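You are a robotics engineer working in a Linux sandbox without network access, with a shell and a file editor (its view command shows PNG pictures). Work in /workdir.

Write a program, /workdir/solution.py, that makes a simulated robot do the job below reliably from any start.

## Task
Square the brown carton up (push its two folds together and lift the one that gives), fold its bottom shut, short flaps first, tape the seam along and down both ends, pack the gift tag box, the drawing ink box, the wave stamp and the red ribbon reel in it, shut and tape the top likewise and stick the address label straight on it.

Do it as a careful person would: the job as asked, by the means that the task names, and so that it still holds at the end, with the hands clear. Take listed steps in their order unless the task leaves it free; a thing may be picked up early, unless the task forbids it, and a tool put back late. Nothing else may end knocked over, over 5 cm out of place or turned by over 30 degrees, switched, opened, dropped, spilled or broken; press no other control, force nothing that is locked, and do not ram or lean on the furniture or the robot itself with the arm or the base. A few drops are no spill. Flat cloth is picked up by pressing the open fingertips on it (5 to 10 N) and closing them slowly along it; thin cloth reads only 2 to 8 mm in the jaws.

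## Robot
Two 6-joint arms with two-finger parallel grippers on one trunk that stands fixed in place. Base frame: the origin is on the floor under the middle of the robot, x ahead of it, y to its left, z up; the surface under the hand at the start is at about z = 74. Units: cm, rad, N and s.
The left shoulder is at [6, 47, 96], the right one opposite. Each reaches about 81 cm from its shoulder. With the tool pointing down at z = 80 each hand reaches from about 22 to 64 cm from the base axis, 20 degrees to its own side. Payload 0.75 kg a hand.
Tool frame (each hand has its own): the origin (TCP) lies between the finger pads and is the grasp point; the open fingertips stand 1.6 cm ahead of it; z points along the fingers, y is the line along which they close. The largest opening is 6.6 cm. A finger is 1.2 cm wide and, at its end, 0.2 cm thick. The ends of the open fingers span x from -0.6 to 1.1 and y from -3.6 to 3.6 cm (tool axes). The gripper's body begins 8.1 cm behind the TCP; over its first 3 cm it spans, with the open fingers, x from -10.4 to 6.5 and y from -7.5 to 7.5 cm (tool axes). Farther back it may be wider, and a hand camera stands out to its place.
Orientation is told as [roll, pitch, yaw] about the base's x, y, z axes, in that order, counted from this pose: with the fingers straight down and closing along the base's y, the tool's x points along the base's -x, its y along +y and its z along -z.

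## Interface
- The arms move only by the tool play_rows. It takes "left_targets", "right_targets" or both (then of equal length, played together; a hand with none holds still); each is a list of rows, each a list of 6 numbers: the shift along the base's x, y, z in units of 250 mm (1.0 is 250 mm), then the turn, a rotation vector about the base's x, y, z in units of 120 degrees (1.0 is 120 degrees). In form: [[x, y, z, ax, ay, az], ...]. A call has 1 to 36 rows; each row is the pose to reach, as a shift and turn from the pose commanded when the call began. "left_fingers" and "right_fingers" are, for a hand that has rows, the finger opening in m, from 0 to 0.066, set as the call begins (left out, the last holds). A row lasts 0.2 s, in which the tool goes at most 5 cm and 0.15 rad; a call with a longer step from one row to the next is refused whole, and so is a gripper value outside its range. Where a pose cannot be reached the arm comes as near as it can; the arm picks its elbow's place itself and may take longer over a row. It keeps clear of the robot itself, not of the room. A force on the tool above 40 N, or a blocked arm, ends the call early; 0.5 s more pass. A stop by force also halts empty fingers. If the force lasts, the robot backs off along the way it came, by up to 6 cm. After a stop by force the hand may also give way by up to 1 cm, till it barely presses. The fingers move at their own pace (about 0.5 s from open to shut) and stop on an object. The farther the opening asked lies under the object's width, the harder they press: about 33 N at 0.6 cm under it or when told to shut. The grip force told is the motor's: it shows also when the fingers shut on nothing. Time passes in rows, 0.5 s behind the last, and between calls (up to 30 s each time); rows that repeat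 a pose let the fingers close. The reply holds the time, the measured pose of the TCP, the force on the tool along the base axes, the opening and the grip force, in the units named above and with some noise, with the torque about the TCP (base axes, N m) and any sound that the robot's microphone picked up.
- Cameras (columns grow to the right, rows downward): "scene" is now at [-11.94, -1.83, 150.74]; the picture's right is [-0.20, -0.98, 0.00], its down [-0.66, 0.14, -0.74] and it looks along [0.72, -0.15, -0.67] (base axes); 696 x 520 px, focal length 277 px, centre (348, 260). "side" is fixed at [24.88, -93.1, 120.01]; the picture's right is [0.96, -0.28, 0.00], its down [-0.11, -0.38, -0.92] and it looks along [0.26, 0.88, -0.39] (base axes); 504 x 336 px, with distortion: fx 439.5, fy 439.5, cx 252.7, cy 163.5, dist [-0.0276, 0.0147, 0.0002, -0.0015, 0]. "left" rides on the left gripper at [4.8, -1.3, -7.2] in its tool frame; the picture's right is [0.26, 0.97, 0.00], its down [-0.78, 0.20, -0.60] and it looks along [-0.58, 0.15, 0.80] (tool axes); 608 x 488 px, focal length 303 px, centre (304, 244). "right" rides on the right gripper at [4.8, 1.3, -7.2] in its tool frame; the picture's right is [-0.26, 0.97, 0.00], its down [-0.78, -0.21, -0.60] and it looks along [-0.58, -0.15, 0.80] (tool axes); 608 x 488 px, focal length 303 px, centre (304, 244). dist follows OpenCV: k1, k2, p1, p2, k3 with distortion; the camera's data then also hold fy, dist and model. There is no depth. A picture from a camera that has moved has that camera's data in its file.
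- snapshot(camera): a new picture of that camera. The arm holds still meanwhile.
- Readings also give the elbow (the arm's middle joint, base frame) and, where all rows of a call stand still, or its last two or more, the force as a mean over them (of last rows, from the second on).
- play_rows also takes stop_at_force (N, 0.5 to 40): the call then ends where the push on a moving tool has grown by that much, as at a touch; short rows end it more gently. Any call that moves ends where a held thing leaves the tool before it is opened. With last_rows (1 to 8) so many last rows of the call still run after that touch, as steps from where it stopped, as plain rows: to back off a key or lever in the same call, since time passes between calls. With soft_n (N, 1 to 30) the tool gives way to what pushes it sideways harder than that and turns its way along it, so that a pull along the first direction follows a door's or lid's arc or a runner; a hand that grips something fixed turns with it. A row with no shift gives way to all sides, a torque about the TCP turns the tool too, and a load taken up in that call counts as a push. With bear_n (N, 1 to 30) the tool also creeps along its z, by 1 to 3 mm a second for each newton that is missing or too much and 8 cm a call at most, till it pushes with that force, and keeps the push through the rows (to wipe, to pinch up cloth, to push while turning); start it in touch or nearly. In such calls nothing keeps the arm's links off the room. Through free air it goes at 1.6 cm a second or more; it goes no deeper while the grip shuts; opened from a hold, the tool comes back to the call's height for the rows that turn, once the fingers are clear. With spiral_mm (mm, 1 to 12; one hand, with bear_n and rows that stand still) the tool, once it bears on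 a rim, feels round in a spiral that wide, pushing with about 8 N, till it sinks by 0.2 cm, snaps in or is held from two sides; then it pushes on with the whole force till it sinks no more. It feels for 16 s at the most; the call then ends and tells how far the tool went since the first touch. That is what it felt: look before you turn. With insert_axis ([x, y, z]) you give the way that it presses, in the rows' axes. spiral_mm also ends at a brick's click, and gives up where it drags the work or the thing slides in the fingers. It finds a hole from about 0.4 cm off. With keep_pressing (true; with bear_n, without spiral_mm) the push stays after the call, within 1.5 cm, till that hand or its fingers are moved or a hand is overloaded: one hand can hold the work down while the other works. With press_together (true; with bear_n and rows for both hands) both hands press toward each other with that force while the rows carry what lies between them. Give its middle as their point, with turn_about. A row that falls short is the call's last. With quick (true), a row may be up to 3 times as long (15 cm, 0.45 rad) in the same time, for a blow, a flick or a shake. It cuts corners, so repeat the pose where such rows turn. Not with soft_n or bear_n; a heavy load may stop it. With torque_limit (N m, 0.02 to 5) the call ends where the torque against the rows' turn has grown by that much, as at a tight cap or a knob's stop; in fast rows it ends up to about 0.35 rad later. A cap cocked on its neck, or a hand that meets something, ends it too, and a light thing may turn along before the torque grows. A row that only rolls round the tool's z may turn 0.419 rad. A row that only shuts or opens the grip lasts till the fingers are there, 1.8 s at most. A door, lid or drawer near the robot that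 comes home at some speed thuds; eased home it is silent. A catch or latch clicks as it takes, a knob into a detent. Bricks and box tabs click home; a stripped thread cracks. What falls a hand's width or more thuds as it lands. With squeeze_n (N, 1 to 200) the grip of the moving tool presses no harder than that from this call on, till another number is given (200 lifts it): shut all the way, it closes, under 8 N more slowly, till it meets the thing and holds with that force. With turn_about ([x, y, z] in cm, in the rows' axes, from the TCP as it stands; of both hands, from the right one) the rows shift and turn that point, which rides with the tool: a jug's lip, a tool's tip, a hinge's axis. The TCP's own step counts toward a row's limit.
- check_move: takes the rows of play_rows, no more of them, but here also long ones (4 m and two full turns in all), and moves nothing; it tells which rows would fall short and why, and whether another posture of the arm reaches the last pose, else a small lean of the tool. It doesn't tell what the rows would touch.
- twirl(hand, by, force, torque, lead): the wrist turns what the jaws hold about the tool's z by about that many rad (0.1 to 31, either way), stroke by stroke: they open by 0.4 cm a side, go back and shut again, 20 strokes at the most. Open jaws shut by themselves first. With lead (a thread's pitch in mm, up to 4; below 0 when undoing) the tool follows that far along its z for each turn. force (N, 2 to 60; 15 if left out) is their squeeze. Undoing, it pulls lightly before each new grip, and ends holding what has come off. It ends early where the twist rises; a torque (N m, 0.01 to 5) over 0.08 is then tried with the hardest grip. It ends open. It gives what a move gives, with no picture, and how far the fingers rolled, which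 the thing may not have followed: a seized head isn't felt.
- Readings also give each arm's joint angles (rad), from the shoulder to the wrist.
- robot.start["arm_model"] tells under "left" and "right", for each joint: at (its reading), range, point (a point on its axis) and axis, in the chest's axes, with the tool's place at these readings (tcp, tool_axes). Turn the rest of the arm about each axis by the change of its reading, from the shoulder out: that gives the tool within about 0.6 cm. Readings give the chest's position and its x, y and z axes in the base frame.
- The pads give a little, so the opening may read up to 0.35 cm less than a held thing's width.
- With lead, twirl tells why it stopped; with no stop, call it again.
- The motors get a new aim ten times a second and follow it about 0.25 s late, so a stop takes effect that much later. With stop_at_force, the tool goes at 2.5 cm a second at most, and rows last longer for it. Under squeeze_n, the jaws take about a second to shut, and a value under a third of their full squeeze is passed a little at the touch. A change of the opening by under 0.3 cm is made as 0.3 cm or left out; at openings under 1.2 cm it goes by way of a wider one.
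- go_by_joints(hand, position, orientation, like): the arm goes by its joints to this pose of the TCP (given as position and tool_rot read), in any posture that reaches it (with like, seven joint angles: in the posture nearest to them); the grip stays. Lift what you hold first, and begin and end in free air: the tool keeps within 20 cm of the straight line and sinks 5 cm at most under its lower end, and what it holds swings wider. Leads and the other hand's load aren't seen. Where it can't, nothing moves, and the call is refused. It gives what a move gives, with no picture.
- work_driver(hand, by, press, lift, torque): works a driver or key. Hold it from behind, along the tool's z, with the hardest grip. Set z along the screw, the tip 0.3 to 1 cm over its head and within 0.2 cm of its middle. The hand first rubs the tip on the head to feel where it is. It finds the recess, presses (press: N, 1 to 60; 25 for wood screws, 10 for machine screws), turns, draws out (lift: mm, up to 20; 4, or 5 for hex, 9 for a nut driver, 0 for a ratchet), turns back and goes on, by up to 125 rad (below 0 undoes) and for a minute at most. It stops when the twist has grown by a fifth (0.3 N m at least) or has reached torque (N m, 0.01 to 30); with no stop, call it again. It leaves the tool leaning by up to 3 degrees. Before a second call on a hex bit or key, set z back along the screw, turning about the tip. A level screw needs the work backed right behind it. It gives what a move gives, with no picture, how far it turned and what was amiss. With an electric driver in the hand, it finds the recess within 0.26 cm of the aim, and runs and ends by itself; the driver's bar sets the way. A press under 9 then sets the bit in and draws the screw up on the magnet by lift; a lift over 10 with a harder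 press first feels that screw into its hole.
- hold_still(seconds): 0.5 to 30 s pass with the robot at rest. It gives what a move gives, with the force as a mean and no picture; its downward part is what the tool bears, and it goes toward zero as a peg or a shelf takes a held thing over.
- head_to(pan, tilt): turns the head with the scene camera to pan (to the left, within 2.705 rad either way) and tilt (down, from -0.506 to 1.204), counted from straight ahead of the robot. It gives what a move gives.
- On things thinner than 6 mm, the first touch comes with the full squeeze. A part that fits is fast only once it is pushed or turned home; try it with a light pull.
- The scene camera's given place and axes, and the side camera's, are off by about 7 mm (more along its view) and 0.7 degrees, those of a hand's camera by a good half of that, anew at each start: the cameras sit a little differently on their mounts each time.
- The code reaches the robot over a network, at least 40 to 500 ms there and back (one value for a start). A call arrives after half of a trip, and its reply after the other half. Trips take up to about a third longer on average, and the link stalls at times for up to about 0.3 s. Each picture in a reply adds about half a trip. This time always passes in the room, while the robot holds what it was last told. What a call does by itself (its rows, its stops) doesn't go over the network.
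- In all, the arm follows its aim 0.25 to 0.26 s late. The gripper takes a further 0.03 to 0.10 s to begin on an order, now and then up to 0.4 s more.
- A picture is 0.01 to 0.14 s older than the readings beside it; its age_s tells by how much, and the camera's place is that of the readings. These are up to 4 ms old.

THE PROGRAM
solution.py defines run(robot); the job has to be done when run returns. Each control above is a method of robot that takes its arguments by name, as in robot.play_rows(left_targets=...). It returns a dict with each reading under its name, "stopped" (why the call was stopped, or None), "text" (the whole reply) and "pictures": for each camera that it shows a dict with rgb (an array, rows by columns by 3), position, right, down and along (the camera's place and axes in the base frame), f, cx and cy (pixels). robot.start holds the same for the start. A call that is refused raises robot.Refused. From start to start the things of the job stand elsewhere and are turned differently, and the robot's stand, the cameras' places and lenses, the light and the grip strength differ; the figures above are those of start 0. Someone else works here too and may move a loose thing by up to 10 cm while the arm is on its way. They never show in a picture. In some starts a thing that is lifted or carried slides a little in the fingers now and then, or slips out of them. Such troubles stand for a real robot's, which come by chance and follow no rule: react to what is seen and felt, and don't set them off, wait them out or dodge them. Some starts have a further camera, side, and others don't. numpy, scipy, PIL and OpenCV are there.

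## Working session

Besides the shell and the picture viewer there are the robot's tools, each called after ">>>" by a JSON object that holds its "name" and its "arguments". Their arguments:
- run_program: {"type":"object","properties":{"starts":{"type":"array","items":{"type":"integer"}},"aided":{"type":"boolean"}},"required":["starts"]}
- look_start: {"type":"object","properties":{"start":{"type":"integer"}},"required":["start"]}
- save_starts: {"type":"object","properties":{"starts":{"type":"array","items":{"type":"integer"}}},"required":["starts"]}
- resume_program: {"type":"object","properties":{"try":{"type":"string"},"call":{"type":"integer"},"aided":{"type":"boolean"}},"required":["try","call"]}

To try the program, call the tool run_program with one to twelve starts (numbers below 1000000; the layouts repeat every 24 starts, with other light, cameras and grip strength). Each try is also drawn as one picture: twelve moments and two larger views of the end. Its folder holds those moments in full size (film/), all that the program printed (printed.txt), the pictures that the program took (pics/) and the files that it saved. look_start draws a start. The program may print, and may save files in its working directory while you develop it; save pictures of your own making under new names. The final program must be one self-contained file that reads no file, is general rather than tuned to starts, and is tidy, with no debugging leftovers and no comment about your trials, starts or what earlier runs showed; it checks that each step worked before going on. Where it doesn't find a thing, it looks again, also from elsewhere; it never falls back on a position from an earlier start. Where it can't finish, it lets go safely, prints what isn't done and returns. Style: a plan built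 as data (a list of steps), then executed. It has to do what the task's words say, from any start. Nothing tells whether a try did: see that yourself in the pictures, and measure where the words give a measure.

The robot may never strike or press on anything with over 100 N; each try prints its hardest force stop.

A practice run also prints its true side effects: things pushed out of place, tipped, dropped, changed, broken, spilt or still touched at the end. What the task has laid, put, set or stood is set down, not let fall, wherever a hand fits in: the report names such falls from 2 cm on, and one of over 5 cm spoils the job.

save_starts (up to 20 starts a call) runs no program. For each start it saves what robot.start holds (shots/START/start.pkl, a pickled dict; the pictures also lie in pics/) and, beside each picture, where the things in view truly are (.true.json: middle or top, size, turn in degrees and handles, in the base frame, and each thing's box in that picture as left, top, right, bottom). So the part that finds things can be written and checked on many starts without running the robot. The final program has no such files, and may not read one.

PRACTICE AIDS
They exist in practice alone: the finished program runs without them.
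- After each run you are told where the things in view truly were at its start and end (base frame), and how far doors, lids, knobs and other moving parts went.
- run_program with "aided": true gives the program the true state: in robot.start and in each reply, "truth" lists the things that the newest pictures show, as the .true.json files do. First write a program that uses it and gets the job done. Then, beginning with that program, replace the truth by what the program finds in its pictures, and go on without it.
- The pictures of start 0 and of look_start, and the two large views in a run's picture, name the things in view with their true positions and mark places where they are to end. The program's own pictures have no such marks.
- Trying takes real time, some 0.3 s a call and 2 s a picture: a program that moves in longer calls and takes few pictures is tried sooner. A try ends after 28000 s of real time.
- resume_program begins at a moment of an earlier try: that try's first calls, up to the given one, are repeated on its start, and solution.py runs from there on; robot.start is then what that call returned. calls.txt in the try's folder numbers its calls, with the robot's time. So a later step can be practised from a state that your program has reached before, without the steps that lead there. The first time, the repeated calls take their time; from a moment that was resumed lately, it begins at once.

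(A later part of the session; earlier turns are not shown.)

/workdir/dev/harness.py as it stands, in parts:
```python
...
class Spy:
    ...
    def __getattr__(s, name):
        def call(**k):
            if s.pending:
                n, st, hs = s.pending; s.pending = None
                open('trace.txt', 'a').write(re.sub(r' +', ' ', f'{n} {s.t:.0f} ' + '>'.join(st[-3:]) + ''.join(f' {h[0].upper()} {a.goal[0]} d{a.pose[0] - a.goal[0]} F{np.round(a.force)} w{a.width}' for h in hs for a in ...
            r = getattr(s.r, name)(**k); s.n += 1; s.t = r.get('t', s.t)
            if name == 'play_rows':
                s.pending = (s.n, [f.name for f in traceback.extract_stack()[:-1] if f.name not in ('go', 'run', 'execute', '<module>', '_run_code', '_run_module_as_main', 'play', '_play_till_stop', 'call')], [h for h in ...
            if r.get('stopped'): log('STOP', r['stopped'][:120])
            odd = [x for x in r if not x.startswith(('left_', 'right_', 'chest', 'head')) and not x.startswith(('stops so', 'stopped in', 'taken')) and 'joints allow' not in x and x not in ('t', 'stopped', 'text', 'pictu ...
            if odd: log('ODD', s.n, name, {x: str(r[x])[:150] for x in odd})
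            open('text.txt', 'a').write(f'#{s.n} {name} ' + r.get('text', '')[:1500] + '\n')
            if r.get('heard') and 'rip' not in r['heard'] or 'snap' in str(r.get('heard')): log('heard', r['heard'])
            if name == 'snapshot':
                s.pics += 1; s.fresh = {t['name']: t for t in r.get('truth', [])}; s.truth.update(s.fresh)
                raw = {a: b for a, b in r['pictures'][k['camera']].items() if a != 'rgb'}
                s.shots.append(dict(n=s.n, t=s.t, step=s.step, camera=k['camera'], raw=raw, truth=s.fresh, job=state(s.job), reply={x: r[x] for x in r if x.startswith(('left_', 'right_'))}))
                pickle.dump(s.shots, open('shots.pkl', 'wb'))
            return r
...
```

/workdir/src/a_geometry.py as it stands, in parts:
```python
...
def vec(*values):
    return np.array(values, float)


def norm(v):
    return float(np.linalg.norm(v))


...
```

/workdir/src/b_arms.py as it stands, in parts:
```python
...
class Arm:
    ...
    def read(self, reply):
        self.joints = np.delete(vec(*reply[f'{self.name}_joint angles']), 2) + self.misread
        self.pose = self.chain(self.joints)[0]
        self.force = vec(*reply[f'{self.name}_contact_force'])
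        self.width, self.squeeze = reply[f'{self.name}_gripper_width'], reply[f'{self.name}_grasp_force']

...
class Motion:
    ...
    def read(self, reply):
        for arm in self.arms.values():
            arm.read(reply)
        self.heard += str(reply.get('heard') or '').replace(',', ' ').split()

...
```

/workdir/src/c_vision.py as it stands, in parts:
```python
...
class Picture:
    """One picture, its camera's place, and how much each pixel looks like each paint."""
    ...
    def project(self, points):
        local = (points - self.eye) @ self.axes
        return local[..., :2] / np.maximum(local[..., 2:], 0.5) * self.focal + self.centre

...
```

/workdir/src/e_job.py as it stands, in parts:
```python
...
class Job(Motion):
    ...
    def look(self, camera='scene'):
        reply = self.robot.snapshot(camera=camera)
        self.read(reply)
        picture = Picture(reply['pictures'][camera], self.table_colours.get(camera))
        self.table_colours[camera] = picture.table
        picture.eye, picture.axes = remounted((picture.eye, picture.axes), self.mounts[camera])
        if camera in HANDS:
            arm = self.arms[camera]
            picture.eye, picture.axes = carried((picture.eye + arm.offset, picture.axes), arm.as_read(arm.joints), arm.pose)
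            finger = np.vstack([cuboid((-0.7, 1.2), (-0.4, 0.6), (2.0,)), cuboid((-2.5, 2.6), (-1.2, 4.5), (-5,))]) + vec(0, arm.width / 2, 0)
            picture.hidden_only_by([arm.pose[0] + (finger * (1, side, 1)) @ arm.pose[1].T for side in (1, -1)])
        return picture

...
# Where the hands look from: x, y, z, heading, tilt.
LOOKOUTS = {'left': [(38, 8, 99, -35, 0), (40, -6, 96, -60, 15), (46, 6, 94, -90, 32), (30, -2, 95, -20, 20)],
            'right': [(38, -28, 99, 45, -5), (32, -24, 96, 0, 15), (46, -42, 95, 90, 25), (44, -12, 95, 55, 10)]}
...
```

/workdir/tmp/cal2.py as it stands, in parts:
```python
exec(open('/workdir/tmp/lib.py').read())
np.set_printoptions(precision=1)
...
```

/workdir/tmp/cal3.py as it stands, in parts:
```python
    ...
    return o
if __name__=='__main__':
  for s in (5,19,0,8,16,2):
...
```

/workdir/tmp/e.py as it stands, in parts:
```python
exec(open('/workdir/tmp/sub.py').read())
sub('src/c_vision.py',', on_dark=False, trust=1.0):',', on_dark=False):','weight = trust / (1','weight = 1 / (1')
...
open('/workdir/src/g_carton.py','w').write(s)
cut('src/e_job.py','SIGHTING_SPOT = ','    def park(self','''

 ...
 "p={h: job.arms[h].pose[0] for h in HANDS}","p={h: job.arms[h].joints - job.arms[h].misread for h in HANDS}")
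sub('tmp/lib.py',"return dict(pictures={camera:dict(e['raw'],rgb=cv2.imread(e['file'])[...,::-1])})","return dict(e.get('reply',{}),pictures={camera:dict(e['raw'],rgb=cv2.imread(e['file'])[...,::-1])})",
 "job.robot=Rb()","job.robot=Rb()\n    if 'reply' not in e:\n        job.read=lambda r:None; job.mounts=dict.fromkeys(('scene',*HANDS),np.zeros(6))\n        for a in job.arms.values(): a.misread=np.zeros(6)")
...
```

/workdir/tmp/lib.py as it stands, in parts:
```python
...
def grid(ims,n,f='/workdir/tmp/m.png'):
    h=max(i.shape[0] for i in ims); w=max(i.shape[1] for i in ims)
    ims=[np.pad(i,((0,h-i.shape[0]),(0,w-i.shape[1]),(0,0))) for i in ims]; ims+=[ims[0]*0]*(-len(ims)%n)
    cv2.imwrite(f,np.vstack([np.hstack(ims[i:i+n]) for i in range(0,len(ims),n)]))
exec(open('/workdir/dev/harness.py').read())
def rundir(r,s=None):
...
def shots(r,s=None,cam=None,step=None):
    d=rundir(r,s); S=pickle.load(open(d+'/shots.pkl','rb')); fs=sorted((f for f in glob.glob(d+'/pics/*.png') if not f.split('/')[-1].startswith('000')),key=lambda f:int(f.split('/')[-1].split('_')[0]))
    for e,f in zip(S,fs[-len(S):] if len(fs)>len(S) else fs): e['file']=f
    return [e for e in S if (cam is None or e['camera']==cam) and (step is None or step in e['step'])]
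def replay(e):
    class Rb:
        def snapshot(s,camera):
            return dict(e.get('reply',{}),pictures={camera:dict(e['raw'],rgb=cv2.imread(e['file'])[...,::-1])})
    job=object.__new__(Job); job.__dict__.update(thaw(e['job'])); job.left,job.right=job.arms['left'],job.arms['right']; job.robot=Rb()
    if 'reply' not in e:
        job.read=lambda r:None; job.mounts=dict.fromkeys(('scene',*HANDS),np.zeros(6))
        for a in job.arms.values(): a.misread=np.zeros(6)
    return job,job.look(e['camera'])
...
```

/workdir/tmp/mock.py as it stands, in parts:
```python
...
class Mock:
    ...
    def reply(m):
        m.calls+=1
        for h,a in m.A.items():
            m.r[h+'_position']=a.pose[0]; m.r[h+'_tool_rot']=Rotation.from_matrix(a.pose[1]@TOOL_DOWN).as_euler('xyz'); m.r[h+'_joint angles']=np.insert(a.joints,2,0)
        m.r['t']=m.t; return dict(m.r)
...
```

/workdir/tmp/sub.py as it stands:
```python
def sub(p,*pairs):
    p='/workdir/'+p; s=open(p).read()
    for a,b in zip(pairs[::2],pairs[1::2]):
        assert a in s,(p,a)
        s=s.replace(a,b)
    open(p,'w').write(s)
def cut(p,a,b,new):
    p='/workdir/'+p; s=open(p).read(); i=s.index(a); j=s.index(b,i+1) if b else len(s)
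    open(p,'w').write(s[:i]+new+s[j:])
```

```bash
cd /workdir; for s in 2 4; do echo == $s; grep -v ' fingers \| felt \| align \|^[0-9]* bear\| width ' runs/080_start$s/log.txt | cut -c1-150 | awk '/move the other goods/{f=1} f' | head -42; done
```

```text
== 2
177 #120 move the other goods aside
177 tube [42.4 -17.8 20.8 1.6 74.] 0.9 1.0 1.0
177 TRUE c [44.9 -24.2 74.6] ex -68.9 ez [0.93, 0.36, 0.01] th 2 
213 tube [43.8 -21.2 20.8 23.4 74.] 0.9 0.9 0.9
213 TRUE c [46.3 -27.2 77.1] ex -69.1 ez [0.93, 0.36, -0.0] th 23 
220 23 L [40.4 -10.5 75.3] d [0.5 -0.2 0.1] F [-4. 9. 3.] w 0.0 R [51.3 -41.6 80.5] d [-0. -0.4 0.1] F [9. -10. 2.] w 3.1
222 37 L [40.5 -10.5 75.3] d [0.6 -0.2 0.1] F [-1. 5. 1.] w 0.0 R [50.8 -40.1 83.3] d [0.1 -0.5 0.] F [7. -8. 1.] w 3.2
224 51 L [40.7 -10.3 75.2] d [0.8 0. -0.1] F [-4. 8. -0.] w 0.0 R [50. -38.3 85.4] d [0. -0.8 -0.3] F [8. -7. 1.] w 3.3
226 65 L [40.8 -10.3 75.2] d [0.8 0.1 -0.1] F [-2. 6. 1.] w 0.0 R [49.2 -36.4 87.1] d [-0. -0.9 -0.4] F [8. -8. 1.] w 3.6
228 78 L [40.7 -10.3 75.1] d [0.8 0.1 -0.2] F [-1. 5. 1.] w 0.0 R [48.2 -33.7 88.2] d [-0. -0.6 -0.4] F [6. -6. 5.] w 3.8
229 92 L [40.8 -10.2 75.1] d [0.9 0.1 -0.2] F [-2. 6. 2.] w 0.0 R [47.3 -31. 88.7] d [0. -0.7 -0.1] F [6. -6. 6.] w 3.2
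229 tube [43.9 -21.4 19.9 92.5 74.] 0.9 0.9 0.8
229 TRUE c [44. -21. 81.4] ex -69.4 ez [0.94, 0.35, 0.0] th 92 
234 left off L [35.2 2.6 87.1] d [0.3 -0.1 -0.2] F [3. -3. -3.] w 0.0 R [46.5 -29. 88.4] d [-0.7 1.4 -0.5] F [-1. 2. 14.] w 3.1
234 TRUE c [43.5 -19.7 81.2] ex -69.6 ez [0.94, 0.35, 0.0] th 102 
236 STOP stopped in row 3 (right hand): the held thing left the tool; the commanded pose is now the measured one
237 101 R [45.8 -27.8 88.2] d [-0.6 0.5 -0.5] F [2. 1. 0.] w 2.9
238 111 R [45.3 -26.5 87.7] d [-0.4 -0.1 -0.5] F [7. 0. 0.] w 2.9
239 120 R [44.7 -24.8 86.9] d [-0.4 -0.2 -0.4] F [6. 0. 0.] w 2.9
240 130 R [44.1 -23. 86.2] d [-0.3 -0. 0.1] F [1. 1. 2.] w 2.9
242 139 R [43.7 -21.7 85.1] d [-0.2 -0.2 0.4] F [-3. -5. 12.] w 2.9
245 over R [43.8 -21.7 85.1] d [-0.1 -0.2 0.4] F [-2. -4. 13.] w 2.9
245 TRUE c [42. -15.4 79.3] ex -69.4 ez [0.94, 0.35, -0.0] th 135 
258 tube [43.3 -19.2 20.6 89.7 74.] 0.9 0.9 1.0
258 TRUE c [43.5 -19.1 81.4] ex -69.0 ez [0.93, 0.36, 0.0] th 89 
258 #177 square the carton up
272 squeezed L [36.8 -8.7 83.7] d [0.1 0. 0.] F [-5. 14. 4.] w 0.0 R [45.5 -32.5 82.9] d [0.2 -1. -0.2] F [7. -10. -4.] w 6.6
272 TRUE c [43.7 -19.1 81.4] ex -69.4 ez [0.94, 0.35, 0.0] th 89 
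276 half TRUE c [40.5 -16.5 81.2] ex -66.3 ez [0.92, 0.4, -0.0] th 78 
280 up TRUE c [40.5 -16.5 81.2] ex -66.3 ez [0.92, 0.4, -0.0] th 78 
295 box [32.2 -13.4 -67.2 -3.1 -10.5 -0.7 4.8 1.] 0.4 0.9 0.9
295 TRUE c [39.9 -14.8 80.5] ex -66.3 ez [0.92, 0.4, 0.0] th 62 
295 box [32.3 -13.3 -67.1 -2.6 -9.4 0.6 4.3 1.4] 0.4 0.9 0.9
295 TRUE c [39.9 -14.8 80.5] ex -66.3 ez [0.92, 0.4, 0.0] th 62 
295 TROUBLE in stand it on its top flaps : the carton is not to be seen ['stand_up:1606', 'find_box:1570']
== 4
325 #224 move the other goods aside
329 tube [42.1 -16.2 19. 1.8 74.] 0.9 1.0 1.0
329 TRUE c [43.7 -23.1 74.6] ex -71.3 ez [0.95, 0.32, 0.0] th 2 
370 tube [40.4 -11.5 20. 1.6 74.] 0.8 1.0 0.8
370 TRUE c [42.1 -18.5 74.7] ex -69.9 ez [0.94, 0.34, 0.0] th 2 
370 TROUBLE in square the carton up : the fold has not lifted ['square_carton:1514', 'lift_fold:1424']
384 tube [40.1 -11.2 20.3 1.9 74.] 0.8 1.0 1.0
384 TRUE c [42. -18.2 74.6] ex -70.1 ez [0.94, 0.34, 0.01] th 2 
384 TROUBLE in square the carton up : it found no way there; nothing moved ['square_carton:1514', 'lift_fold:1409', 'travel:446']
388 tube [40.1 -11.2 20.3 2. 74.] 0.8 1.0 1.0
388 TRUE c [42. -18.2 74.6] ex -70.0 ez [0.94, 0.34, 0.01] th 2 
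424 tube [40.7 -14.6 21.5 23.6 74.] 0.8 1.0 0.9
424 TRUE c [42.6 -21. 77.1] ex -68.6 ez [0.93, 0.36, 0.0] th 23 
436 24 L [36.6 -3.9 75.2] d [-0.1 -0.1 -0.1] F [-6. 8. 2.] w 0.0 R [48.6 -34.3 81.1] d [0.1 0.1 0.7] F [1. -6. -0.] w 3.2
438 37 L [36.6 -3.9 75.2] d [-0.1 -0.1 -0.] F [-3. 7. 3.] w 0.0 R [48.1 -32.7 83.7] d [0.3 0.1 0.4] F [8. -5. -1.] w 3.2
439 51 L [36.7 -3.9 75.2] d [-0. -0.1 -0.1] F [-4. 8. 3.] w 0.0 R [47.5 -31.4 86.] d [0.4 -0.6 0.3] F [7. -6. 0.] w 3.3
441 65 L [36.7 -3.9 75.2] d [0. -0.1 -0.1] F [-4. 8. 3.] w 0.0 R [46.8 -29.7 87.6] d [0.5 -0.9 0.2] F [7. -5. 2.] w 3.5
442 78 L [36.7 -3.9 75.2] d [0. -0.1 -0.1] F [-3. 7. 4.] w 0.0 R [45.6 -27. 88.5] d [0.3 -0.6 0.] F [6. -5. 4.] w 3.5
444 92 L [36.7 -3.9 75.2] d [0. -0.1 -0.1] F [-4. 8. 4.] w 0.0 R [44.6 -24.5 89.] d [0.4 -0.8 0.2] F [7. -6. 5.] w 3.1
444 tube [40.8 -14.9 20.5 91.5 74.] 0.7 1.0 0.8
444 TRUE c [40.2 -15. 81.5] ex -69.4 ez [0.94, 0.35, -0.0] th 91 
450 left off L [31.5 9.2 87.] d [-0. -0.1 -0.2] F [2. -4. -3.] w 0.0 R [44.1 -22.9 88.7] d [-0.2 0.8 -0.1] F [-0. 0. 14.] w 3.2
450 TRUE c [40. -14. 81.3] ex -69.9 ez [0.94, 0.34, 0.0] th 99 
452 101 R [43.3 -20.9 88.4] d [-0.2 0.8 -0.3] F [6. 4. 8.] w 3.2
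453 111 R [42.4 -19.2 87.7] d [-0.3 0.6 -0.5] F [4. 3. 6.] w 3.2
455 STOP stopped in row 3 (right hand): the held thing left the tool; the commanded pose is now the measured one
456 120 R [41.7 -17.8 87.] d [-0.3 0.1 -0.3] F [5. 2. 1.] w 3.0
457 130 R [40.8 -16.4 86.] d [-0.5 -0.1 -0.1] F [-3. -3. 3.] w 3.0
458 139 R [41.1 -15.1 85.6] d [0.3 -0.1 1.] F [-4. -7. 17.] w 3.1
462 over R [41.1 -15. 85.6] d [0.3 -0.1 1.] F [-3. -6. 16.] w 3.1
462 TRUE c [38.5 -9.6 79.3] ex -70.6 ez [0.94, 0.33, -0.0] th 135 
475 tube [40.2 -13.1 19.4 90.3 74.] 0.8 1.0 1.0
475 TRUE c [39.6 -13.3 81.4] ex -71.1 ez [0.95, 0.32, 0.0] th 90 
475 #326 square the carton up
490 squeezed L [33.9 -2.5 83.8] d [0.1 -0. 0.2] F [-5. 9. 4.] w 0.0 R [41.8 -25.8 82.7] d [-0.1 -0.3 -0.4] F [4. -7. -3.] w 6.6
490 TRUE c [39.8 -13.5 81.4] ex -71.0 ez [0.95, 0.33, 0.0] th 89 
494 half TRUE c [36.3 -11.2 81.3] ex -53.6 ez [0.81, 0.59, 0.0] th 78 
497 up TRUE c [36.3 -11.2 81.3] ex -53.6 ez [0.81, 0.59, 0.0] th 78 
513 box [31.3 -10.6 -52.9 -1.6 -5. -0.6 5.3 3.] 0.3 0.9 1.0
513 TRUE c [37.3 -12.6 80.6] ex -53.7 ez [0.81, 0.59, 0.0] th 63 
513 box [30.4 -11.1 -65. -9.3 -5.9 0.7 2.3 1.4] 0.3 0.9 0.9
513 TRUE c [37.3 -12.6 80.6] ex -53.7 ez [0.81, 0.59, 0.0] th 63 
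```

```bash
cd /workdir; python3 - <<'E'
exec(open('/workdir/tmp/sub.py').read())
sub('src/e_job.py',"""        reply = self.robot.snapshot(camera=camera)
        self.read(reply)
        picture = Picture(reply['pictures'][camera], self""","""        picture = Picture(self.robot.snapshot(camera=camera)['pictures'][camera], self""","(40, -6, 96, -60, 15)","(38, -3, 95, -60, 20)")
sub('dev/harness.py',", reply={x: r[x] for x in r if x.startswith(('left_', 'right_'))})",")")
sub('tmp/lib.py',"if 'reply' not in e:","if 'scene' not in job.mounts:","job.read=lambda r:None; ","")
E
for s in 3 10; do echo == $s; grep -A12 'square the carton up' runs/080_start$s/log.txt | grep -v ' fingers ' | cut -c1-150 | tail -11; done; cat > tmp/a3.py <<'E'
exec(open('/workdir/tmp/lib.py').read())
ims=[]
for s in (2,4,3,10):
  L=shots(80,s,'scene','stand it')[:5]
  for e in L:
    job,pic=replay(e); raw=cv2.imread(e['file']); c=vec(40,-15,84); size=270
    m=pic.project(c); r_=27*pic.focal/norm(c-pic.eye); lo=m-r_; sc=size/2/r_
    o=cv2.warpAffine(raw,np.float32([[sc,0,-lo[0]*sc],[0,sc,-lo[1]*sc]]),(size,size),flags=cv2.INTER_CUBIC)
    o=(255*(o/255.)**.7).astype(np.uint8); cv2.putText(o,f"{s}: {e['t']:.0f}",(2,12),0,.45,(0,255,255),1); ims.append(o)
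grid(ims,5)
E
python3 tmp/a3.py
```

```text
== 3
347 #250 square the carton up
358 align left [0.4 -0.1 0.]
358 align right [0. -0.2 0.]
365 squeezed L [37.9 -3.9 83.9] d [0.2 -0.1 0.3] F [-4. 11. 4.] w 0.0 R [44.5 -27.4 82.7] d [-0. -0.4 -0.5] F [7. -7. -3.] w 6.6
365 TRUE c [42.9 -14.7 81.4] ex -73.3 ez [0.96, 0.29, 0.0] th 89 
369 half TRUE c [42.5 -14.7 90.3] ex -66.9 ez [0.67, 0.26, -0.69] th 85 
372 up TRUE c [42.1 -13.3 88.4] ex -64.8 ez [0.0, 0.05, -1.0] th 82 
382 box [42.9 -13.1 -64.1 8.3 -0. 1.1 -0.1 1.9] 1.0 0.9 1.0
382 TRUE c [42. -13.1 86.1] ex -63.9 ez [0.0, 0.0, -1.0] th 82 
382 #274 stand it on its top flaps
382 box [42.9 -13.1 -64.1 8.3 -0. 1. -0.1 2.] 1.0 0.9 1.0
== 10
419 #265 square the carton up
432 align left [-0.5 -0. 0.]
432 align right [0.4 -0.8 0.]
438 squeezed L [37.5 -2.2 83.2] d [0.2 0.3 -0.4] F [-5. 10. 2.] w 0.0 R [44. -26.3 83.4] d [0.2 -0.3 0.2] F [4. -6. -4.] w 6.6
438 TRUE c [42.7 -13. 81.4] ex -74.9 ez [0.97, 0.26, -0.0] th 89 
443 half TRUE c [42. -10.5 81.2] ex -81.6 ez [0.99, 0.15, 0.0] th 78 
446 up TRUE c [42. -10.5 81.2] ex -81.6 ez [0.99, 0.15, 0.0] th 78 
458 box [37.6 -9.9 -79.5 -1.7 5.8 0. 0. -1.8] 0.5 0.9 0.9
458 TRUE c [41.8 -9. 81.3] ex -81.5 ez [0.99, 0.15, 0.0] th 90 
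458 box [37.7 -9.9 -79.9 -2. 6.3 0. 0. -2.1] 0.5 0.9 0.9
458 TRUE c [41.8 -9. 81.3] ex -81.5 ez [0.99, 0.15, 0.0] th 90 
```

View /workdir/tmp/m.png

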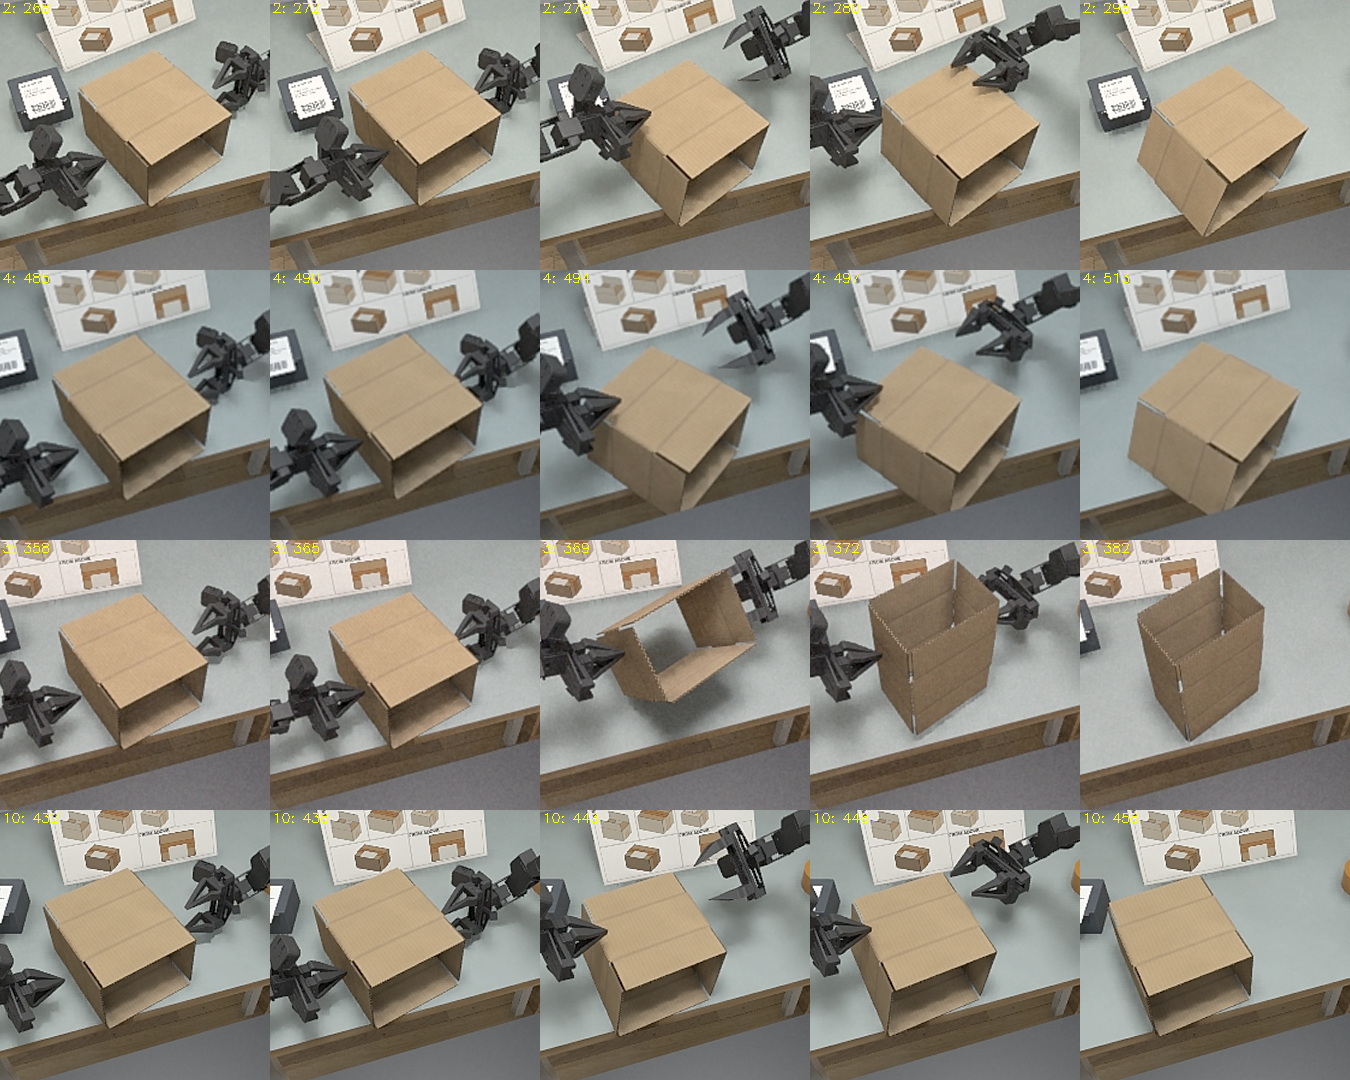

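```bash
cd /workdir; for s in 2 4; do grep -A9 '#.* square the carton up' runs/080_start$s/log.txt | cut -c1-150 | head -6; grep stand_up runs/080_start$s/trace.txt | head -12 | tail -9| cut -c1-190; done; grep -h stand_up runs/073*/trace.txt runs/06[89]*/trace.txt runs/07[012]*/trace.txt 2>/dev/null | tail -11 | cut -c1-190
```

```text
258 #177 square the carton up
268 fingers left [0.1 0. 0.] 87 100 81
268 align left [0.1 0. 0.]
268 fingers right [0.2 -0.9 0.] 55 61 56
268 align right [0.2 -0.9 0.]
272 squeezed L [36.8 -8.7 83.7] d [0.1 0. 0.] F [-5. 14. 4.] w 0.0 R [45.5 -32.5 82.9] d [0.2 -1. -0.2] F [7. -10. -4.] w 6.6
181 267 attempt>stand_up>move L [35.7 -6 83.6] d[0.2 0.2 0.2] F[-2 3 2] w0.0 R [46.3 -34.4 83.1] d[0 0 0.1] F[0 -1 2] w6.59
184 269 stand_up>align>move L [35.7 -6 83.6] d[0 -0.1 -0 ] F[-1 2 3] w0.0 R [46.3 -34.4 83.1] d[-0.1 0 -0.2] F[3 -0 -1] w6.59
185 271 attempt>stand_up>move L [36.6 -8.5 83.6] d[-0 0.1 0.1] F[-3 7 4] w0.0 R [45.4 -31.8 83.1] d[0 -0.4 -0.3] F[5 -2 -5] w6.59
186 272 attempt>stand_up>move L [36.7 -8.8 83.6] d[0.1 0 0 ] F[-5 14 4] w0.0 R [45.3 -31.5 83.1] d[0.2 -1 -0.2] F[7 -10 -4] w6.59
188 276 attempt>stand_up>move L [38.6 -8.1 94 ] d[-0.5 -0.4 -0.3] F[0 0 -2] w0.0 R [47.2 -30.8 93.5] d[-0.4 0.9 0.3] F[-4 -0 2] w6.59
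190 280 attempt>stand_up>move L [40.9 -1 91.6] d[-0.4 -0.6 -0.2] F[4 -4 -3] w0.0 R [49.5 -23.8 91.1] d[-0.8 1.1 0.1] F[-5 -1 2] w6.59
192 281 attempt>stand_up>move L [40.9 -1 88.9] d[-0.5 -0.5 0.3] F[0 -0 2] w0.0 R [49.5 -23.8 88.4] d[-0.4 0.8 0.5] F[-4 -1 5] w6.59
193 282 attempt>stand_up>move L [40.6 -0.1 88.9] d[-0.3 -0.1 -0.6] F[4 -3 -2] w0.0 R [49.8 -24.7 88.4] d[-0.1 0.1 0.1] F[-5 -1 1] w6.59
194 284 attempt>stand_up>move L [39.2 3.7 88.9] d[-0.1 -0.1 -0.3] F[3 -3 -3] w0.0 R [51.2 -28.5 88.4] d[0.1 -0.1 0.1] F[-6 1 3] w6.59
475 #326 square the carton up
485 fingers left [-0.2 -0. 0.] 94 100 76
485 align left [-0.2 -0. 0.]
485 fingers right [-0. 0.6 0.] 60 67 52
485 align right [-0. 0.6 0.]
490 squeezed L [33.9 -2.5 83.8] d [0.1 -0. 0.2] F [-5. 9. 4.] w 0.0 R [41.8 -25.8 82.7] d [-0.1 -0.3 -0.4] F [4. -7. -3.] w 6.6
330 485 attempt>stand_up>move L [32.8 0.3 83.6] d[0.1 0.1 0.2] F[-2 2 3] w0.0 R [42.9 -28.3 83.1] d[0 -0.1 0.1] F[-3 -1 3] w6.58
332 486 stand_up>align>move L [32.8 0.3 83.6] d[-0 -0 0.2] F[-2 2 2] w0.0 R [42.9 -28.3 83.1] d[0.1 0.2 -0 ] F[-4 -0 2] w6.58
333 488 attempt>stand_up>move L [33.7 -2.2 83.6] d[0.1 0 0.2] F[-2 3 2] w0.0 R [42 -25.7 83.1] d[-0.3 -0.1 -0.5] F[4 -1 -5] w6.58
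334 490 attempt>stand_up>move L [33.8 -2.5 83.6] d[0.1 -0 0.2] F[-5 9 4] w0.0 R [41.9 -25.4 83.1] d[-0.1 -0.3 -0.4] F[4 -7 -3] w6.58
336 494 attempt>stand_up>move L [35.7 -1.8 94 ] d[-0.1 -0.3 0.1] F[-1 -1 -2] w0.0 R [43.8 -24.8 93.5] d[-0.5 0.8 0.4] F[-4 -1 1] w6.58
338 497 attempt>stand_up>move L [41.2 -1 91.6] d[-0.3 -0.4 0.4] F[-4 3 2] w0.0 R [49.3 -23.9 91.1] d[-0.7 1.1 -0 ] F[-5 0 2] w6.58
340 499 attempt>stand_up>move L [41.2 -1 88.9] d[-0.3 -0.4 0.7] F[-2 2 3] w0.0 R [49.3 -23.9 88.4] d[-0.6 1.1 0.2] F[-5 -0 2] w6.58
341 500 attempt>stand_up>move L [40.8 -0 88.9] d[-0 0.1 -0.4] F[4 -3 -3] w0.0 R [49.6 -24.8 88.4] d[-0 0.1 0.1] F[-3 0 3] w6.58
342 501 attempt>stand_up>move L [39.5 3.8 88.9] d[0 0.1 -0.3] F[4 -3 -4] w0.0 R [50.9 -28.6 88.4] d[0 -0 0.1] F[-6 0 2] w6.58
509 682 stand_up>move L [41.2 4.1 86.2] d[-0.1 0.1 -0.5] F[2 -4 -4] w0.03 R [49.3 -29.3 85.9] d[0.2 0.1 0.3] F[-5 1 2] w6.56
360 463 stand_up>travel L [37.1 0.8 96.9] d[0 0.2 -0.5] F[-3 4 1] w0.03 R [47.2 -32.1 100 ] d[-0 -0.1 -0 ] F[-5 1 1] w6.59
361 465 stand_up>travel>move L [37.1 0.8 87.5] d[0.1 0 -0.5] F[-2 2 2] w0.03 R [47.2 -32.1 87.1] d[0.1 -0.1 0 ] F[-5 0 3] w6.59
362 466 stand_up>move L [37.7 -1.2 83.5] d[0.2 -0.2 -0.3] F[-2 3 3] w0.03 R [46.6 -30.2 83.1] d[-0.1 0 -0 ] F[-4 1 2] w6.59
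366 469 stand_up>align>move L [37.7 -1.2 83.5] d[0.2 0.2 -0 ] F[3 -3 -4] w0.03 R [46.6 -30.2 83.1] d[-0.3 0.1 -0.7] F[4 -0 -4] w6.59
368 472 stand_up>move L [38.5 -3.7 83.5] d[0.1 0.3 0.3] F[-4 7 3] w0.03 R [45.8 -27.6 83.1] d[0.3 -0.6 0.4] F[6 -4 -5] w6.59
369 473 stand_up>move L [38.6 -4 83.5] d[0.4 0.4 0.3] F[-4 11 4] w0.03 R [45.7 -27.3 83.1] d[0.7 -1.1 0.4] F[4 -10 -2] w6.59
371 480 stand_up>move L [41.7 -0.8 88.9] d[0.1 0.4 -0.1] F[-0 6 0] w0.03 R [48.8 -24.1 88.6] d[0.7 -0.8 0.7] F[-4 -6 2] w6.59
372 481 stand_up>move L [41.7 -0.8 86.2] d[0.2 0.5 0.2] F[-5 8 4] w0.0 R [48.8 -24.1 85.9] d[0.8 -0.7 0.5] F[-4 -7 3] w6.59
373 482 stand_up>move L [41.4 0.1 86.2] d[-0.2 0.1 -0.4] F[2 -3 -3] w0.03 R [49.1 -25.1 85.9] d[0.3 -0.1 0.6] F[0 0 1] w6.59
374 484 stand_up>move L [40.2 3.9 86.2] d[-0.2 0.1 -0.1] F[3 -3 -4] w0.03 R [50.2 -28.9 85.9] d[0.3 -0 0.7] F[-6 0 2] w6.59
```

```bash
cd /workdir; echo == 14; grep -v ' fingers \| width ' runs/080_start14/log.txt | cut -c1-170 | awk '/move the other goods/{f=1} f' | head -16; echo == 3;  grep -v ' fingers \| width ' runs/080_start3/log.txt | cut -c1-170 | awk '/#.*stand it on/{f=1} f' | head -24; echo == 1; grep -v ' fingers \| width ' runs/080_start1/log.txt | cut -c1-190 | grep -A6 ' rake '| head -12; echo == 4; grep -A8 '^329 tube' runs/080_start4/log.txt | cut -c1-100;  grep 'lift_fold>[ms]' runs/080_start4/trace.txt | head -11 | cut -c1-150
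```

```text
== 14
358 #200 move the other goods aside
363 tube [44.2 -16. 16.9 1.5 74.] 0.7 1.0 1.0
363 TRUE c [45.3 -22.5 74.6] ex -74.4 ez [0.96, 0.27, 0.0] th 2 
373 align left [0.5 -0.1 0.]
373 align right [0.1 -0.3 0.]
387 felt left 1.4 0.06 right 0.5 0.01
411 tube [36.4 -10.5 17.5 30.1 74.] 0.5 1.0 0.8
411 TRUE c [43.8 -17.6 74.6] ex -73.1 ez [0.96, 0.29, -0.0] th 2 
411 TROUBLE in square the carton up : the carton is not to be seen ['square_carton:1514', 'lift_fold:1423', 'wall_angle:1391']
424 ODD 236 play_rows {'right hand out of reach, approached as far as the arm can': 'row 2 (row 2: joint 5 at its end (1 is at the shoulder); short by 2.3 cm and 0.0 rad)
424 TROUBLE in square the carton up : right hand out of reach, approached as far as the arm can ['square_carton:1507', 'find_tube:1398', 'park:864']
438 tube [32.4 -14.5 17.5 67.2 74.] 0.5 0.9 0.9
438 TRUE c [43.8 -17.6 74.6] ex -73.3 ez [0.96, 0.29, -0.0] th 2 
438 TROUBLE in square the carton up : the carton is not to be seen ['square_carton:1507', 'find_tube:1399', 'wall_angle:1391']
444 tube [32.4 -14.5 17.4 67.1 74.] 0.5 0.9 0.9
444 TRUE c [43.8 -17.6 74.6] ex -73.3 ez [0.96, 0.29, -0.0] th 2 
== 3
382 #274 stand it on its top flaps
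382 box [42.9 -13.1 -64.1 8.3 -0. 1. -0.1 2.] 1.0 0.9 1.0
382 TRUE c [42. -13.1 86.1] ex -63.9 ez [0.0, 0.0, -1.0] th 82 
388 align right [1. -0.3 0.]
393 pinch 0.2
403 box [44. -14.2 -68.7 8.2 0.1 0.2 -0.2 2.] 1.0 0.9 1.0
403 TRUE c [43.2 -14.2 86.1] ex -68.3 ez [-0.0, 0.0, -1.0] th 82 
403 #290 turn its ends to the hands
409 align left [0.2 -0.1 0.]
409 align right [0.1 -0.1 0.]
425 folded L [41.3 -7.6 92.] d [0.3 0.3 0.7] F [-1. 4. 11.] w 6.6 R [47.2 -20.4 93.] d [0.2 0. 1.6] F [-5. -3. 18.] w 6.6
425 TRUE c [46.8 -13.1 86.1] ex -17.0 ez [-0.0, -0.0, -1.0] th 37 
431 box [44.4 -4.5 -34.2 -0.6 8. 0.2 50. 50.] 0.4 0.8 1.0
431 TRUE c [40.4 -3. 86.1] ex -34.0 ez [0.0, 0.0, -1.0] th 70 
431 box [44.6 -4.6 -34.1 -2.5 7.9 0.2 50. 50.] 0.5 0.8 1.0
431 TRUE c [40.4 -3. 86.1] ex -34.0 ez [0.0, 0.0, -1.0] th 70 
431 TROUBLE in fold the short bottom flaps : the carton is not to be seen ['fold_short_flaps:1717', 'crease_short_flaps:1704', 'find_box:1570']
443 align left [0.1 -0.2 0.]
443 align right [0. -0.1 0.]
447 STOP stopped in row 2 (left hand): the force on the tool passed its limit at 46 N (the readings are from after the stop); the
447 TROUBLE in fold the short bottom flaps : stopped in row 2 (left hand): the force on the tool passed its limit at 46 N (the readings are from after the stop); the comm
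458 align left [0.1 -0.2 0.]
458 align right [0. -0.1 0.]
463 STOP stopped in row 1 (left hand): the force on the tool passed its limit at 43 N (the readings are from after the stop); the
== 1
184 rake wave stamp right [61.3 -5.2 163.3 74.] [63.3 -5.2 162.9 73.5] [-0. -12. 0.] (array([62.5, -5.3, 75.3]), -18.0, 0)
194 felt right 0.9 -0.01
202 lost wave stamp 13
212 rake wave stamp right [61.3 -5.1 163.1 74.] [63.3 -5.2 162.5 73.5] [-0. -12. 0.] (array([62.5, -5.3, 75.3]), -18.0, 0)
222 felt right 1.4 -0.02
232 lost wave stamp 13
248 lost wave stamp 13
264 lost wave stamp 13
292 TROUBLE in move the other goods aside : the wave stamp is not to be seen ['move_aside:1252', 'move_one:1238', 'pick:1107']
318 TROUBLE in move the other goods aside : the wave stamp is not to be seen ['move_aside:1250', 'search_goods:1070']
== 4
329 tube [42.1 -16.2 19. 1.8 74.] 0.9 1.0 1.0
329 TRUE c [43.7 -23.1 74.6] ex -71.3 ez [0.95, 0.32, 0.0] th 2 
340 fingers left [0.4 -0. 0.] 96 100 88
340 align left [0.4 -0. 0.]
340 fingers right [-0.5 0.8 0.] 77 93 85
340 align right [-0.5 0.8 0.]
350 felt left 1.4 0.08 right 0.5 -0.32
370 tube [40.4 -11.5 20. 1.6 74.] 0.8 1.0 0.8
370 TRUE c [42.1 -18.5 74.7] ex -69.9 ez [0.94, 0.34, 0.0] th 2 
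244 353 square_carton>lift_fold>move L [38.6 -5.5 75.5] d[0 -0.5 0.9] F[-3 4 2] w0.0 R [50.5 -40.5 75.8] d[-0.2 0.5 0 ] F[4 -3 3] w1.33
245 354 square_carton>lift_fold>stay L [38.6 -5.5 75.5] d[-0.5 -2 1.9] F[-2 3 1] w0.0 R [50.5 -40.5 75.8] d[-1.2 4.7 0.3] F[1 -0 0] w1.33
246 356 square_carton>lift_fold>move L [38.6 -5.5 75.5] d[-0.5 -2.1 1.9] F[-1 2 1] w0.0 R [50.4 -40.4 77 ] d[-1.7 4.9 -0.5] F[3 -0 -4] w1.33
247 358 square_carton>lift_fold>move L [38.6 -5.5 75.5] d[-0.4 -2.1 1.9] F[2 -1 1] w0.0 R [50.3 -40.1 78.7] d[-1.4 3.9 -0.5] F[4 1 -4] w1.33
248 359 square_carton>lift_fold>move L [38.6 -5.5 75.5] d[-0.4 -1.8 1.8] F[0 -1 2] w0.0 R [50 -39.3 81.3] d[-1.1 3.1 -0.6] F[5 -0 -3] w1.33
249 361 square_carton>lift_fold>move L [38.6 -5.5 75.5] d[-0.3 -1.4 1.5] F[-2 2 0] w0.0 R [49.4 -37.4 84.5] d[-0.9 2.5 -0.6] F[6 -0 -3] w1.33
250 363 square_carton>lift_fold>move L [38.6 -5.5 75.5] d[-0.1 -1.3 1.4] F[1 -1 2] w0.0 R [48.5 -34.8 87 ] d[-0.9 1.7 -0.6] F[6 0 -1] w1.33
251 365 square_carton>lift_fold>move L [38.6 -5.5 75.5] d[-0.1 -1.1 1.3] F[-1 2 2] w0.0 R [47.6 -32.2 88.6] d[-0.9 1.4 -0.6] F[6 0 -1] w1.33
252 367 square_carton>lift_fold>move L [38.6 -5.5 75.5] d[0 -0.8 1.1] F[0 0 2] w0.0 R [49.1 -36.6 85.4] d[-0.4 0.5 -0.2] F[-4 -0 2] w1.33
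253 369 square_carton>lift_fold>move R [50.8 -41.6 80.1] d[-0.1 -0 -0.2] F[-1 1 1] w1.33
254 370 square_carton>lift_fold>move R [51.4 -43.3 86.7] d[-0.2 -0 -1 ] F[1 0 -3] w5.46
```

```bash
cd /workdir; grep 'fold_pair>[ms]' runs/080_start3/trace.txt | head -14 | cut -c1-150 | sed 's/fold_short_flaps>fold_pair>//'; echo; grep -h 'fold_short_flaps>fold_pair>[ms]' runs/07[0-3]*/trace.txt | tail -14 | sed 's/fold_short_flaps>fold_pair>//' | cut -c1-150;  cat > tmp/a3.py <<'E'
exec(open('/workdir/tmp/lib.py').read())
ims=[]
def crop(e,c,r,size=330):
    job,pic=replay(e); raw=cv2.imread(e['file'])
    if e['camera']!='scene': o=cv2.resize(cv2.rotate(raw,cv2.ROTATE_180),(size,size*488//608),interpolation=cv2.INTER_AREA)
    else:
      m=pic.project(c); r_=r*pic.focal/norm(c-pic.eye); lo=m-r_; sc=size/2/r_
      o=cv2.warpAffine(raw,np.float32([[sc,0,-lo[0]*sc],[0,sc,-lo[1]*sc]]),(size,size),flags=cv2.INTER_CUBIC)
    o=(255*(o/255.)**.7).astype(np.uint8); cv2.putText(o,f"{e['t']:.0f}",(2,12),0,.45,(0,255,255),1); return o
if __name__=='__main__':
  ims+=[crop(e,vec(43,-14,88),22) for e in shots(80,3,'scene','fold the short')[:2]]
  ims+=[crop(e,vec(40,-15,76),30) for e in shots(80,14,'scene','square')[3:4]]
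  ims+=[crop(e,vec(60,-5,76),14) for e in shots(80,1,'right') if e['t']>180][:1]
  grid(ims,4)
E
python3 tmp/a3.py
```

```text
298 413 move L [39.9 -3 96.9] d[0.3 0.3 0.1] F[-3 4 -1] w6.6 R [48.1 -25.4 96.9] d[0.1 -0.4 -0.5] F[6 1 -2] w6.6
299 414 move L [39.9 -3 96.9] d[0.1 -0 0.2] F[-2 2 1] w6.6 R [48.1 -25.4 96.9] d[-0.2 0.1 -0.4] F[6 0 -2] w6.6
300 415 move L [40.2 -4.3 96.9] d[0.2 0.2 -0 ] F[-4 5 2] w6.6 R [47.8 -24 96.9] d[-0.1 -0.3 -0.4] F[7 -1 -2] w6.6
301 416 move L [40.5 -5.6 96.4] d[-0.2 -0 -0.2] F[-5 7 0] w6.58 R [47.5 -22.7 96.4] d[0.4 -0.8 -0.2] F[7 -3 -1] w6.58
302 417 stay L [40.5 -5.6 96.4] d[-0 -0.1 -0.1] F[-3 5 -0] w6.58 R [47.5 -22.7 96.4] d[-0.4 0.5 -0.2] F[6 0 -1] w6.6
303 418 move L [40.8 -6.8 95.7] d[0.3 0.1 0.2] F[-3 6 3] w6.58 R [47.2 -21.6 95.7] d[-0.2 0.2 0.1] F[3 -1 1] w6.6
304 419 move L [41 -7.7 94.6] d[0.3 0.3 -0.1] F[-4 4 1] w6.6 R [47 -20.7 94.6] d[-0.1 0.1 0.4] F[-1 -2 5] w6.6
305 420 move L [41.1 -8 93.3] d[0.2 0.3 -0.3] F[-1 2 2] w6.6 R [46.9 -20.3 93.3] d[0.1 -0.1 0.4] F[0 -2 5] w6.6
306 422 move L [41.1 -8 91.4] d[0.2 0.3 0.7] F[-0 4 11] w6.6 R [46.9 -20.4 91.4] d[0.2 -0 1.6] F[-6 -3 18] w6.55
307 425 stay L [41.1 -8 91.4] d[0.3 0.3 0.7] F[-1 4 11] w6.6 R [46.9 -20.4 91.4] d[0.2 0 1.6] F[-5 -3 18] w6.55
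309 427 move L [40.5 -5.7 96.8] d[0 0.2 -1 ] F[4 -5 -3] w6.6 R [47.5 -22.7 96.8] d[-0.1 0.1 -0.4] F[2 -0 -4] w6.6
344 463 move L [39.6 -0.7 98.3] d[0 0 0] F[2 -0 0] w6.6 R [48.7 -27.9 96.7] d[0 0 0] F[-1 0 0] w6.6

424 550 move L [39.4 -8.9 92 ] d[0.6 -0.2 1.3] F[-2 4 11] w6.59 R [44.2 -20.2 92 ] d[0.6 -0.7 1.3] F[2 -6 18] w6.59
425 553 stay L [39.4 -8.9 92 ] d[0.6 -0.2 1.2] F[-2 4 10] w6.59 R [44.2 -20.2 92 ] d[0.6 -0.7 1.3] F[2 -5 19] w6.59
427 555 move L [38.2 -6.2 96.9] d[-0 0 -1.1] F[4 -5 -1] w6.59 R [45.3 -23 96.9] d[0.2 0.1 -0.1] F[1 0 -2] w6.59
416 541 move L [37.1 -3.6 96.9] d[0 0.1 0.1] F[-3 6 2] w6.59 R [46.4 -25.6 96.9] d[0.4 -0.5 0.2] F[7 -1 -0] w6.59
417 542 move L [37.7 -4.9 96.9] d[0.1 0.1 0.1] F[-4 5 2] w6.59 R [45.9 -24.3 96.9] d[0.4 -0.6 0.3] F[6 -2 -0] w6.59
418 543 stay L [37.7 -4.9 96.9] d[-0 0 0.1] F[-4 6 2] w6.59 R [45.9 -24.3 96.9] d[0.1 -0 0.1] F[7 -2 0] w6.59
419 544 move L [38.2 -6.1 96.4] d[0 0 0] F[-4 7 4] w6.59 R [45.4 -23.1 96.4] d[0.1 -0.2 0 ] F[8 -2 1] w6.59
420 546 move L [38.7 -7.2 95.7] d[-0 0.1 0.1] F[-5 6 4] w6.59 R [44.9 -22 95.7] d[0.2 -0.5 0.1] F[5 -4 1] w6.59
421 547 stay L [38.7 -7.2 95.7] d[0 -0.1 -0.1] F[-4 8 3] w6.59 R [44.9 -22 95.7] d[0.1 -0.1 0.1] F[5 -4 2] w6.59
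422 548 move L [39 -8 94.6] d[-0.1 -0.1 -0.1] F[-4 6 4] w6.59 R [44.6 -21.2 94.6] d[0.2 -0.3 0.3] F[4 -4 4] w6.59
423 549 move L [39.2 -8.3 93.3] d[0 -0.2 0.2] F[-2 3 6] w6.59 R [44.4 -20.8 93.3] d[-0.1 -0 0.2] F[1 -3 5] w6.59
424 550 move L [39.1 -8.3 91.4] d[0.2 -0.1 -0.1] F[1 0 4] w6.59 R [44.4 -20.9 91.4] d[0 -0.1 0.1] F[1 0 6] w6.59
425 553 stay L [39.1 -8.3 91.4] d[0.2 -0.1 -0.2] F[-0 -1 5] w6.59 R [44.4 -20.9 91.4] d[0 -0.1 0 ] F[2 0 5] w6.59
427 555 move L [38.2 -6.1 96.8] d[0.1 -0.1 -1.2] F[3 -5 -3] w6.59 R [45.4 -23.1 96.8] d[0.1 0.1 -0.2] F[1 1 -2] w6.59
```

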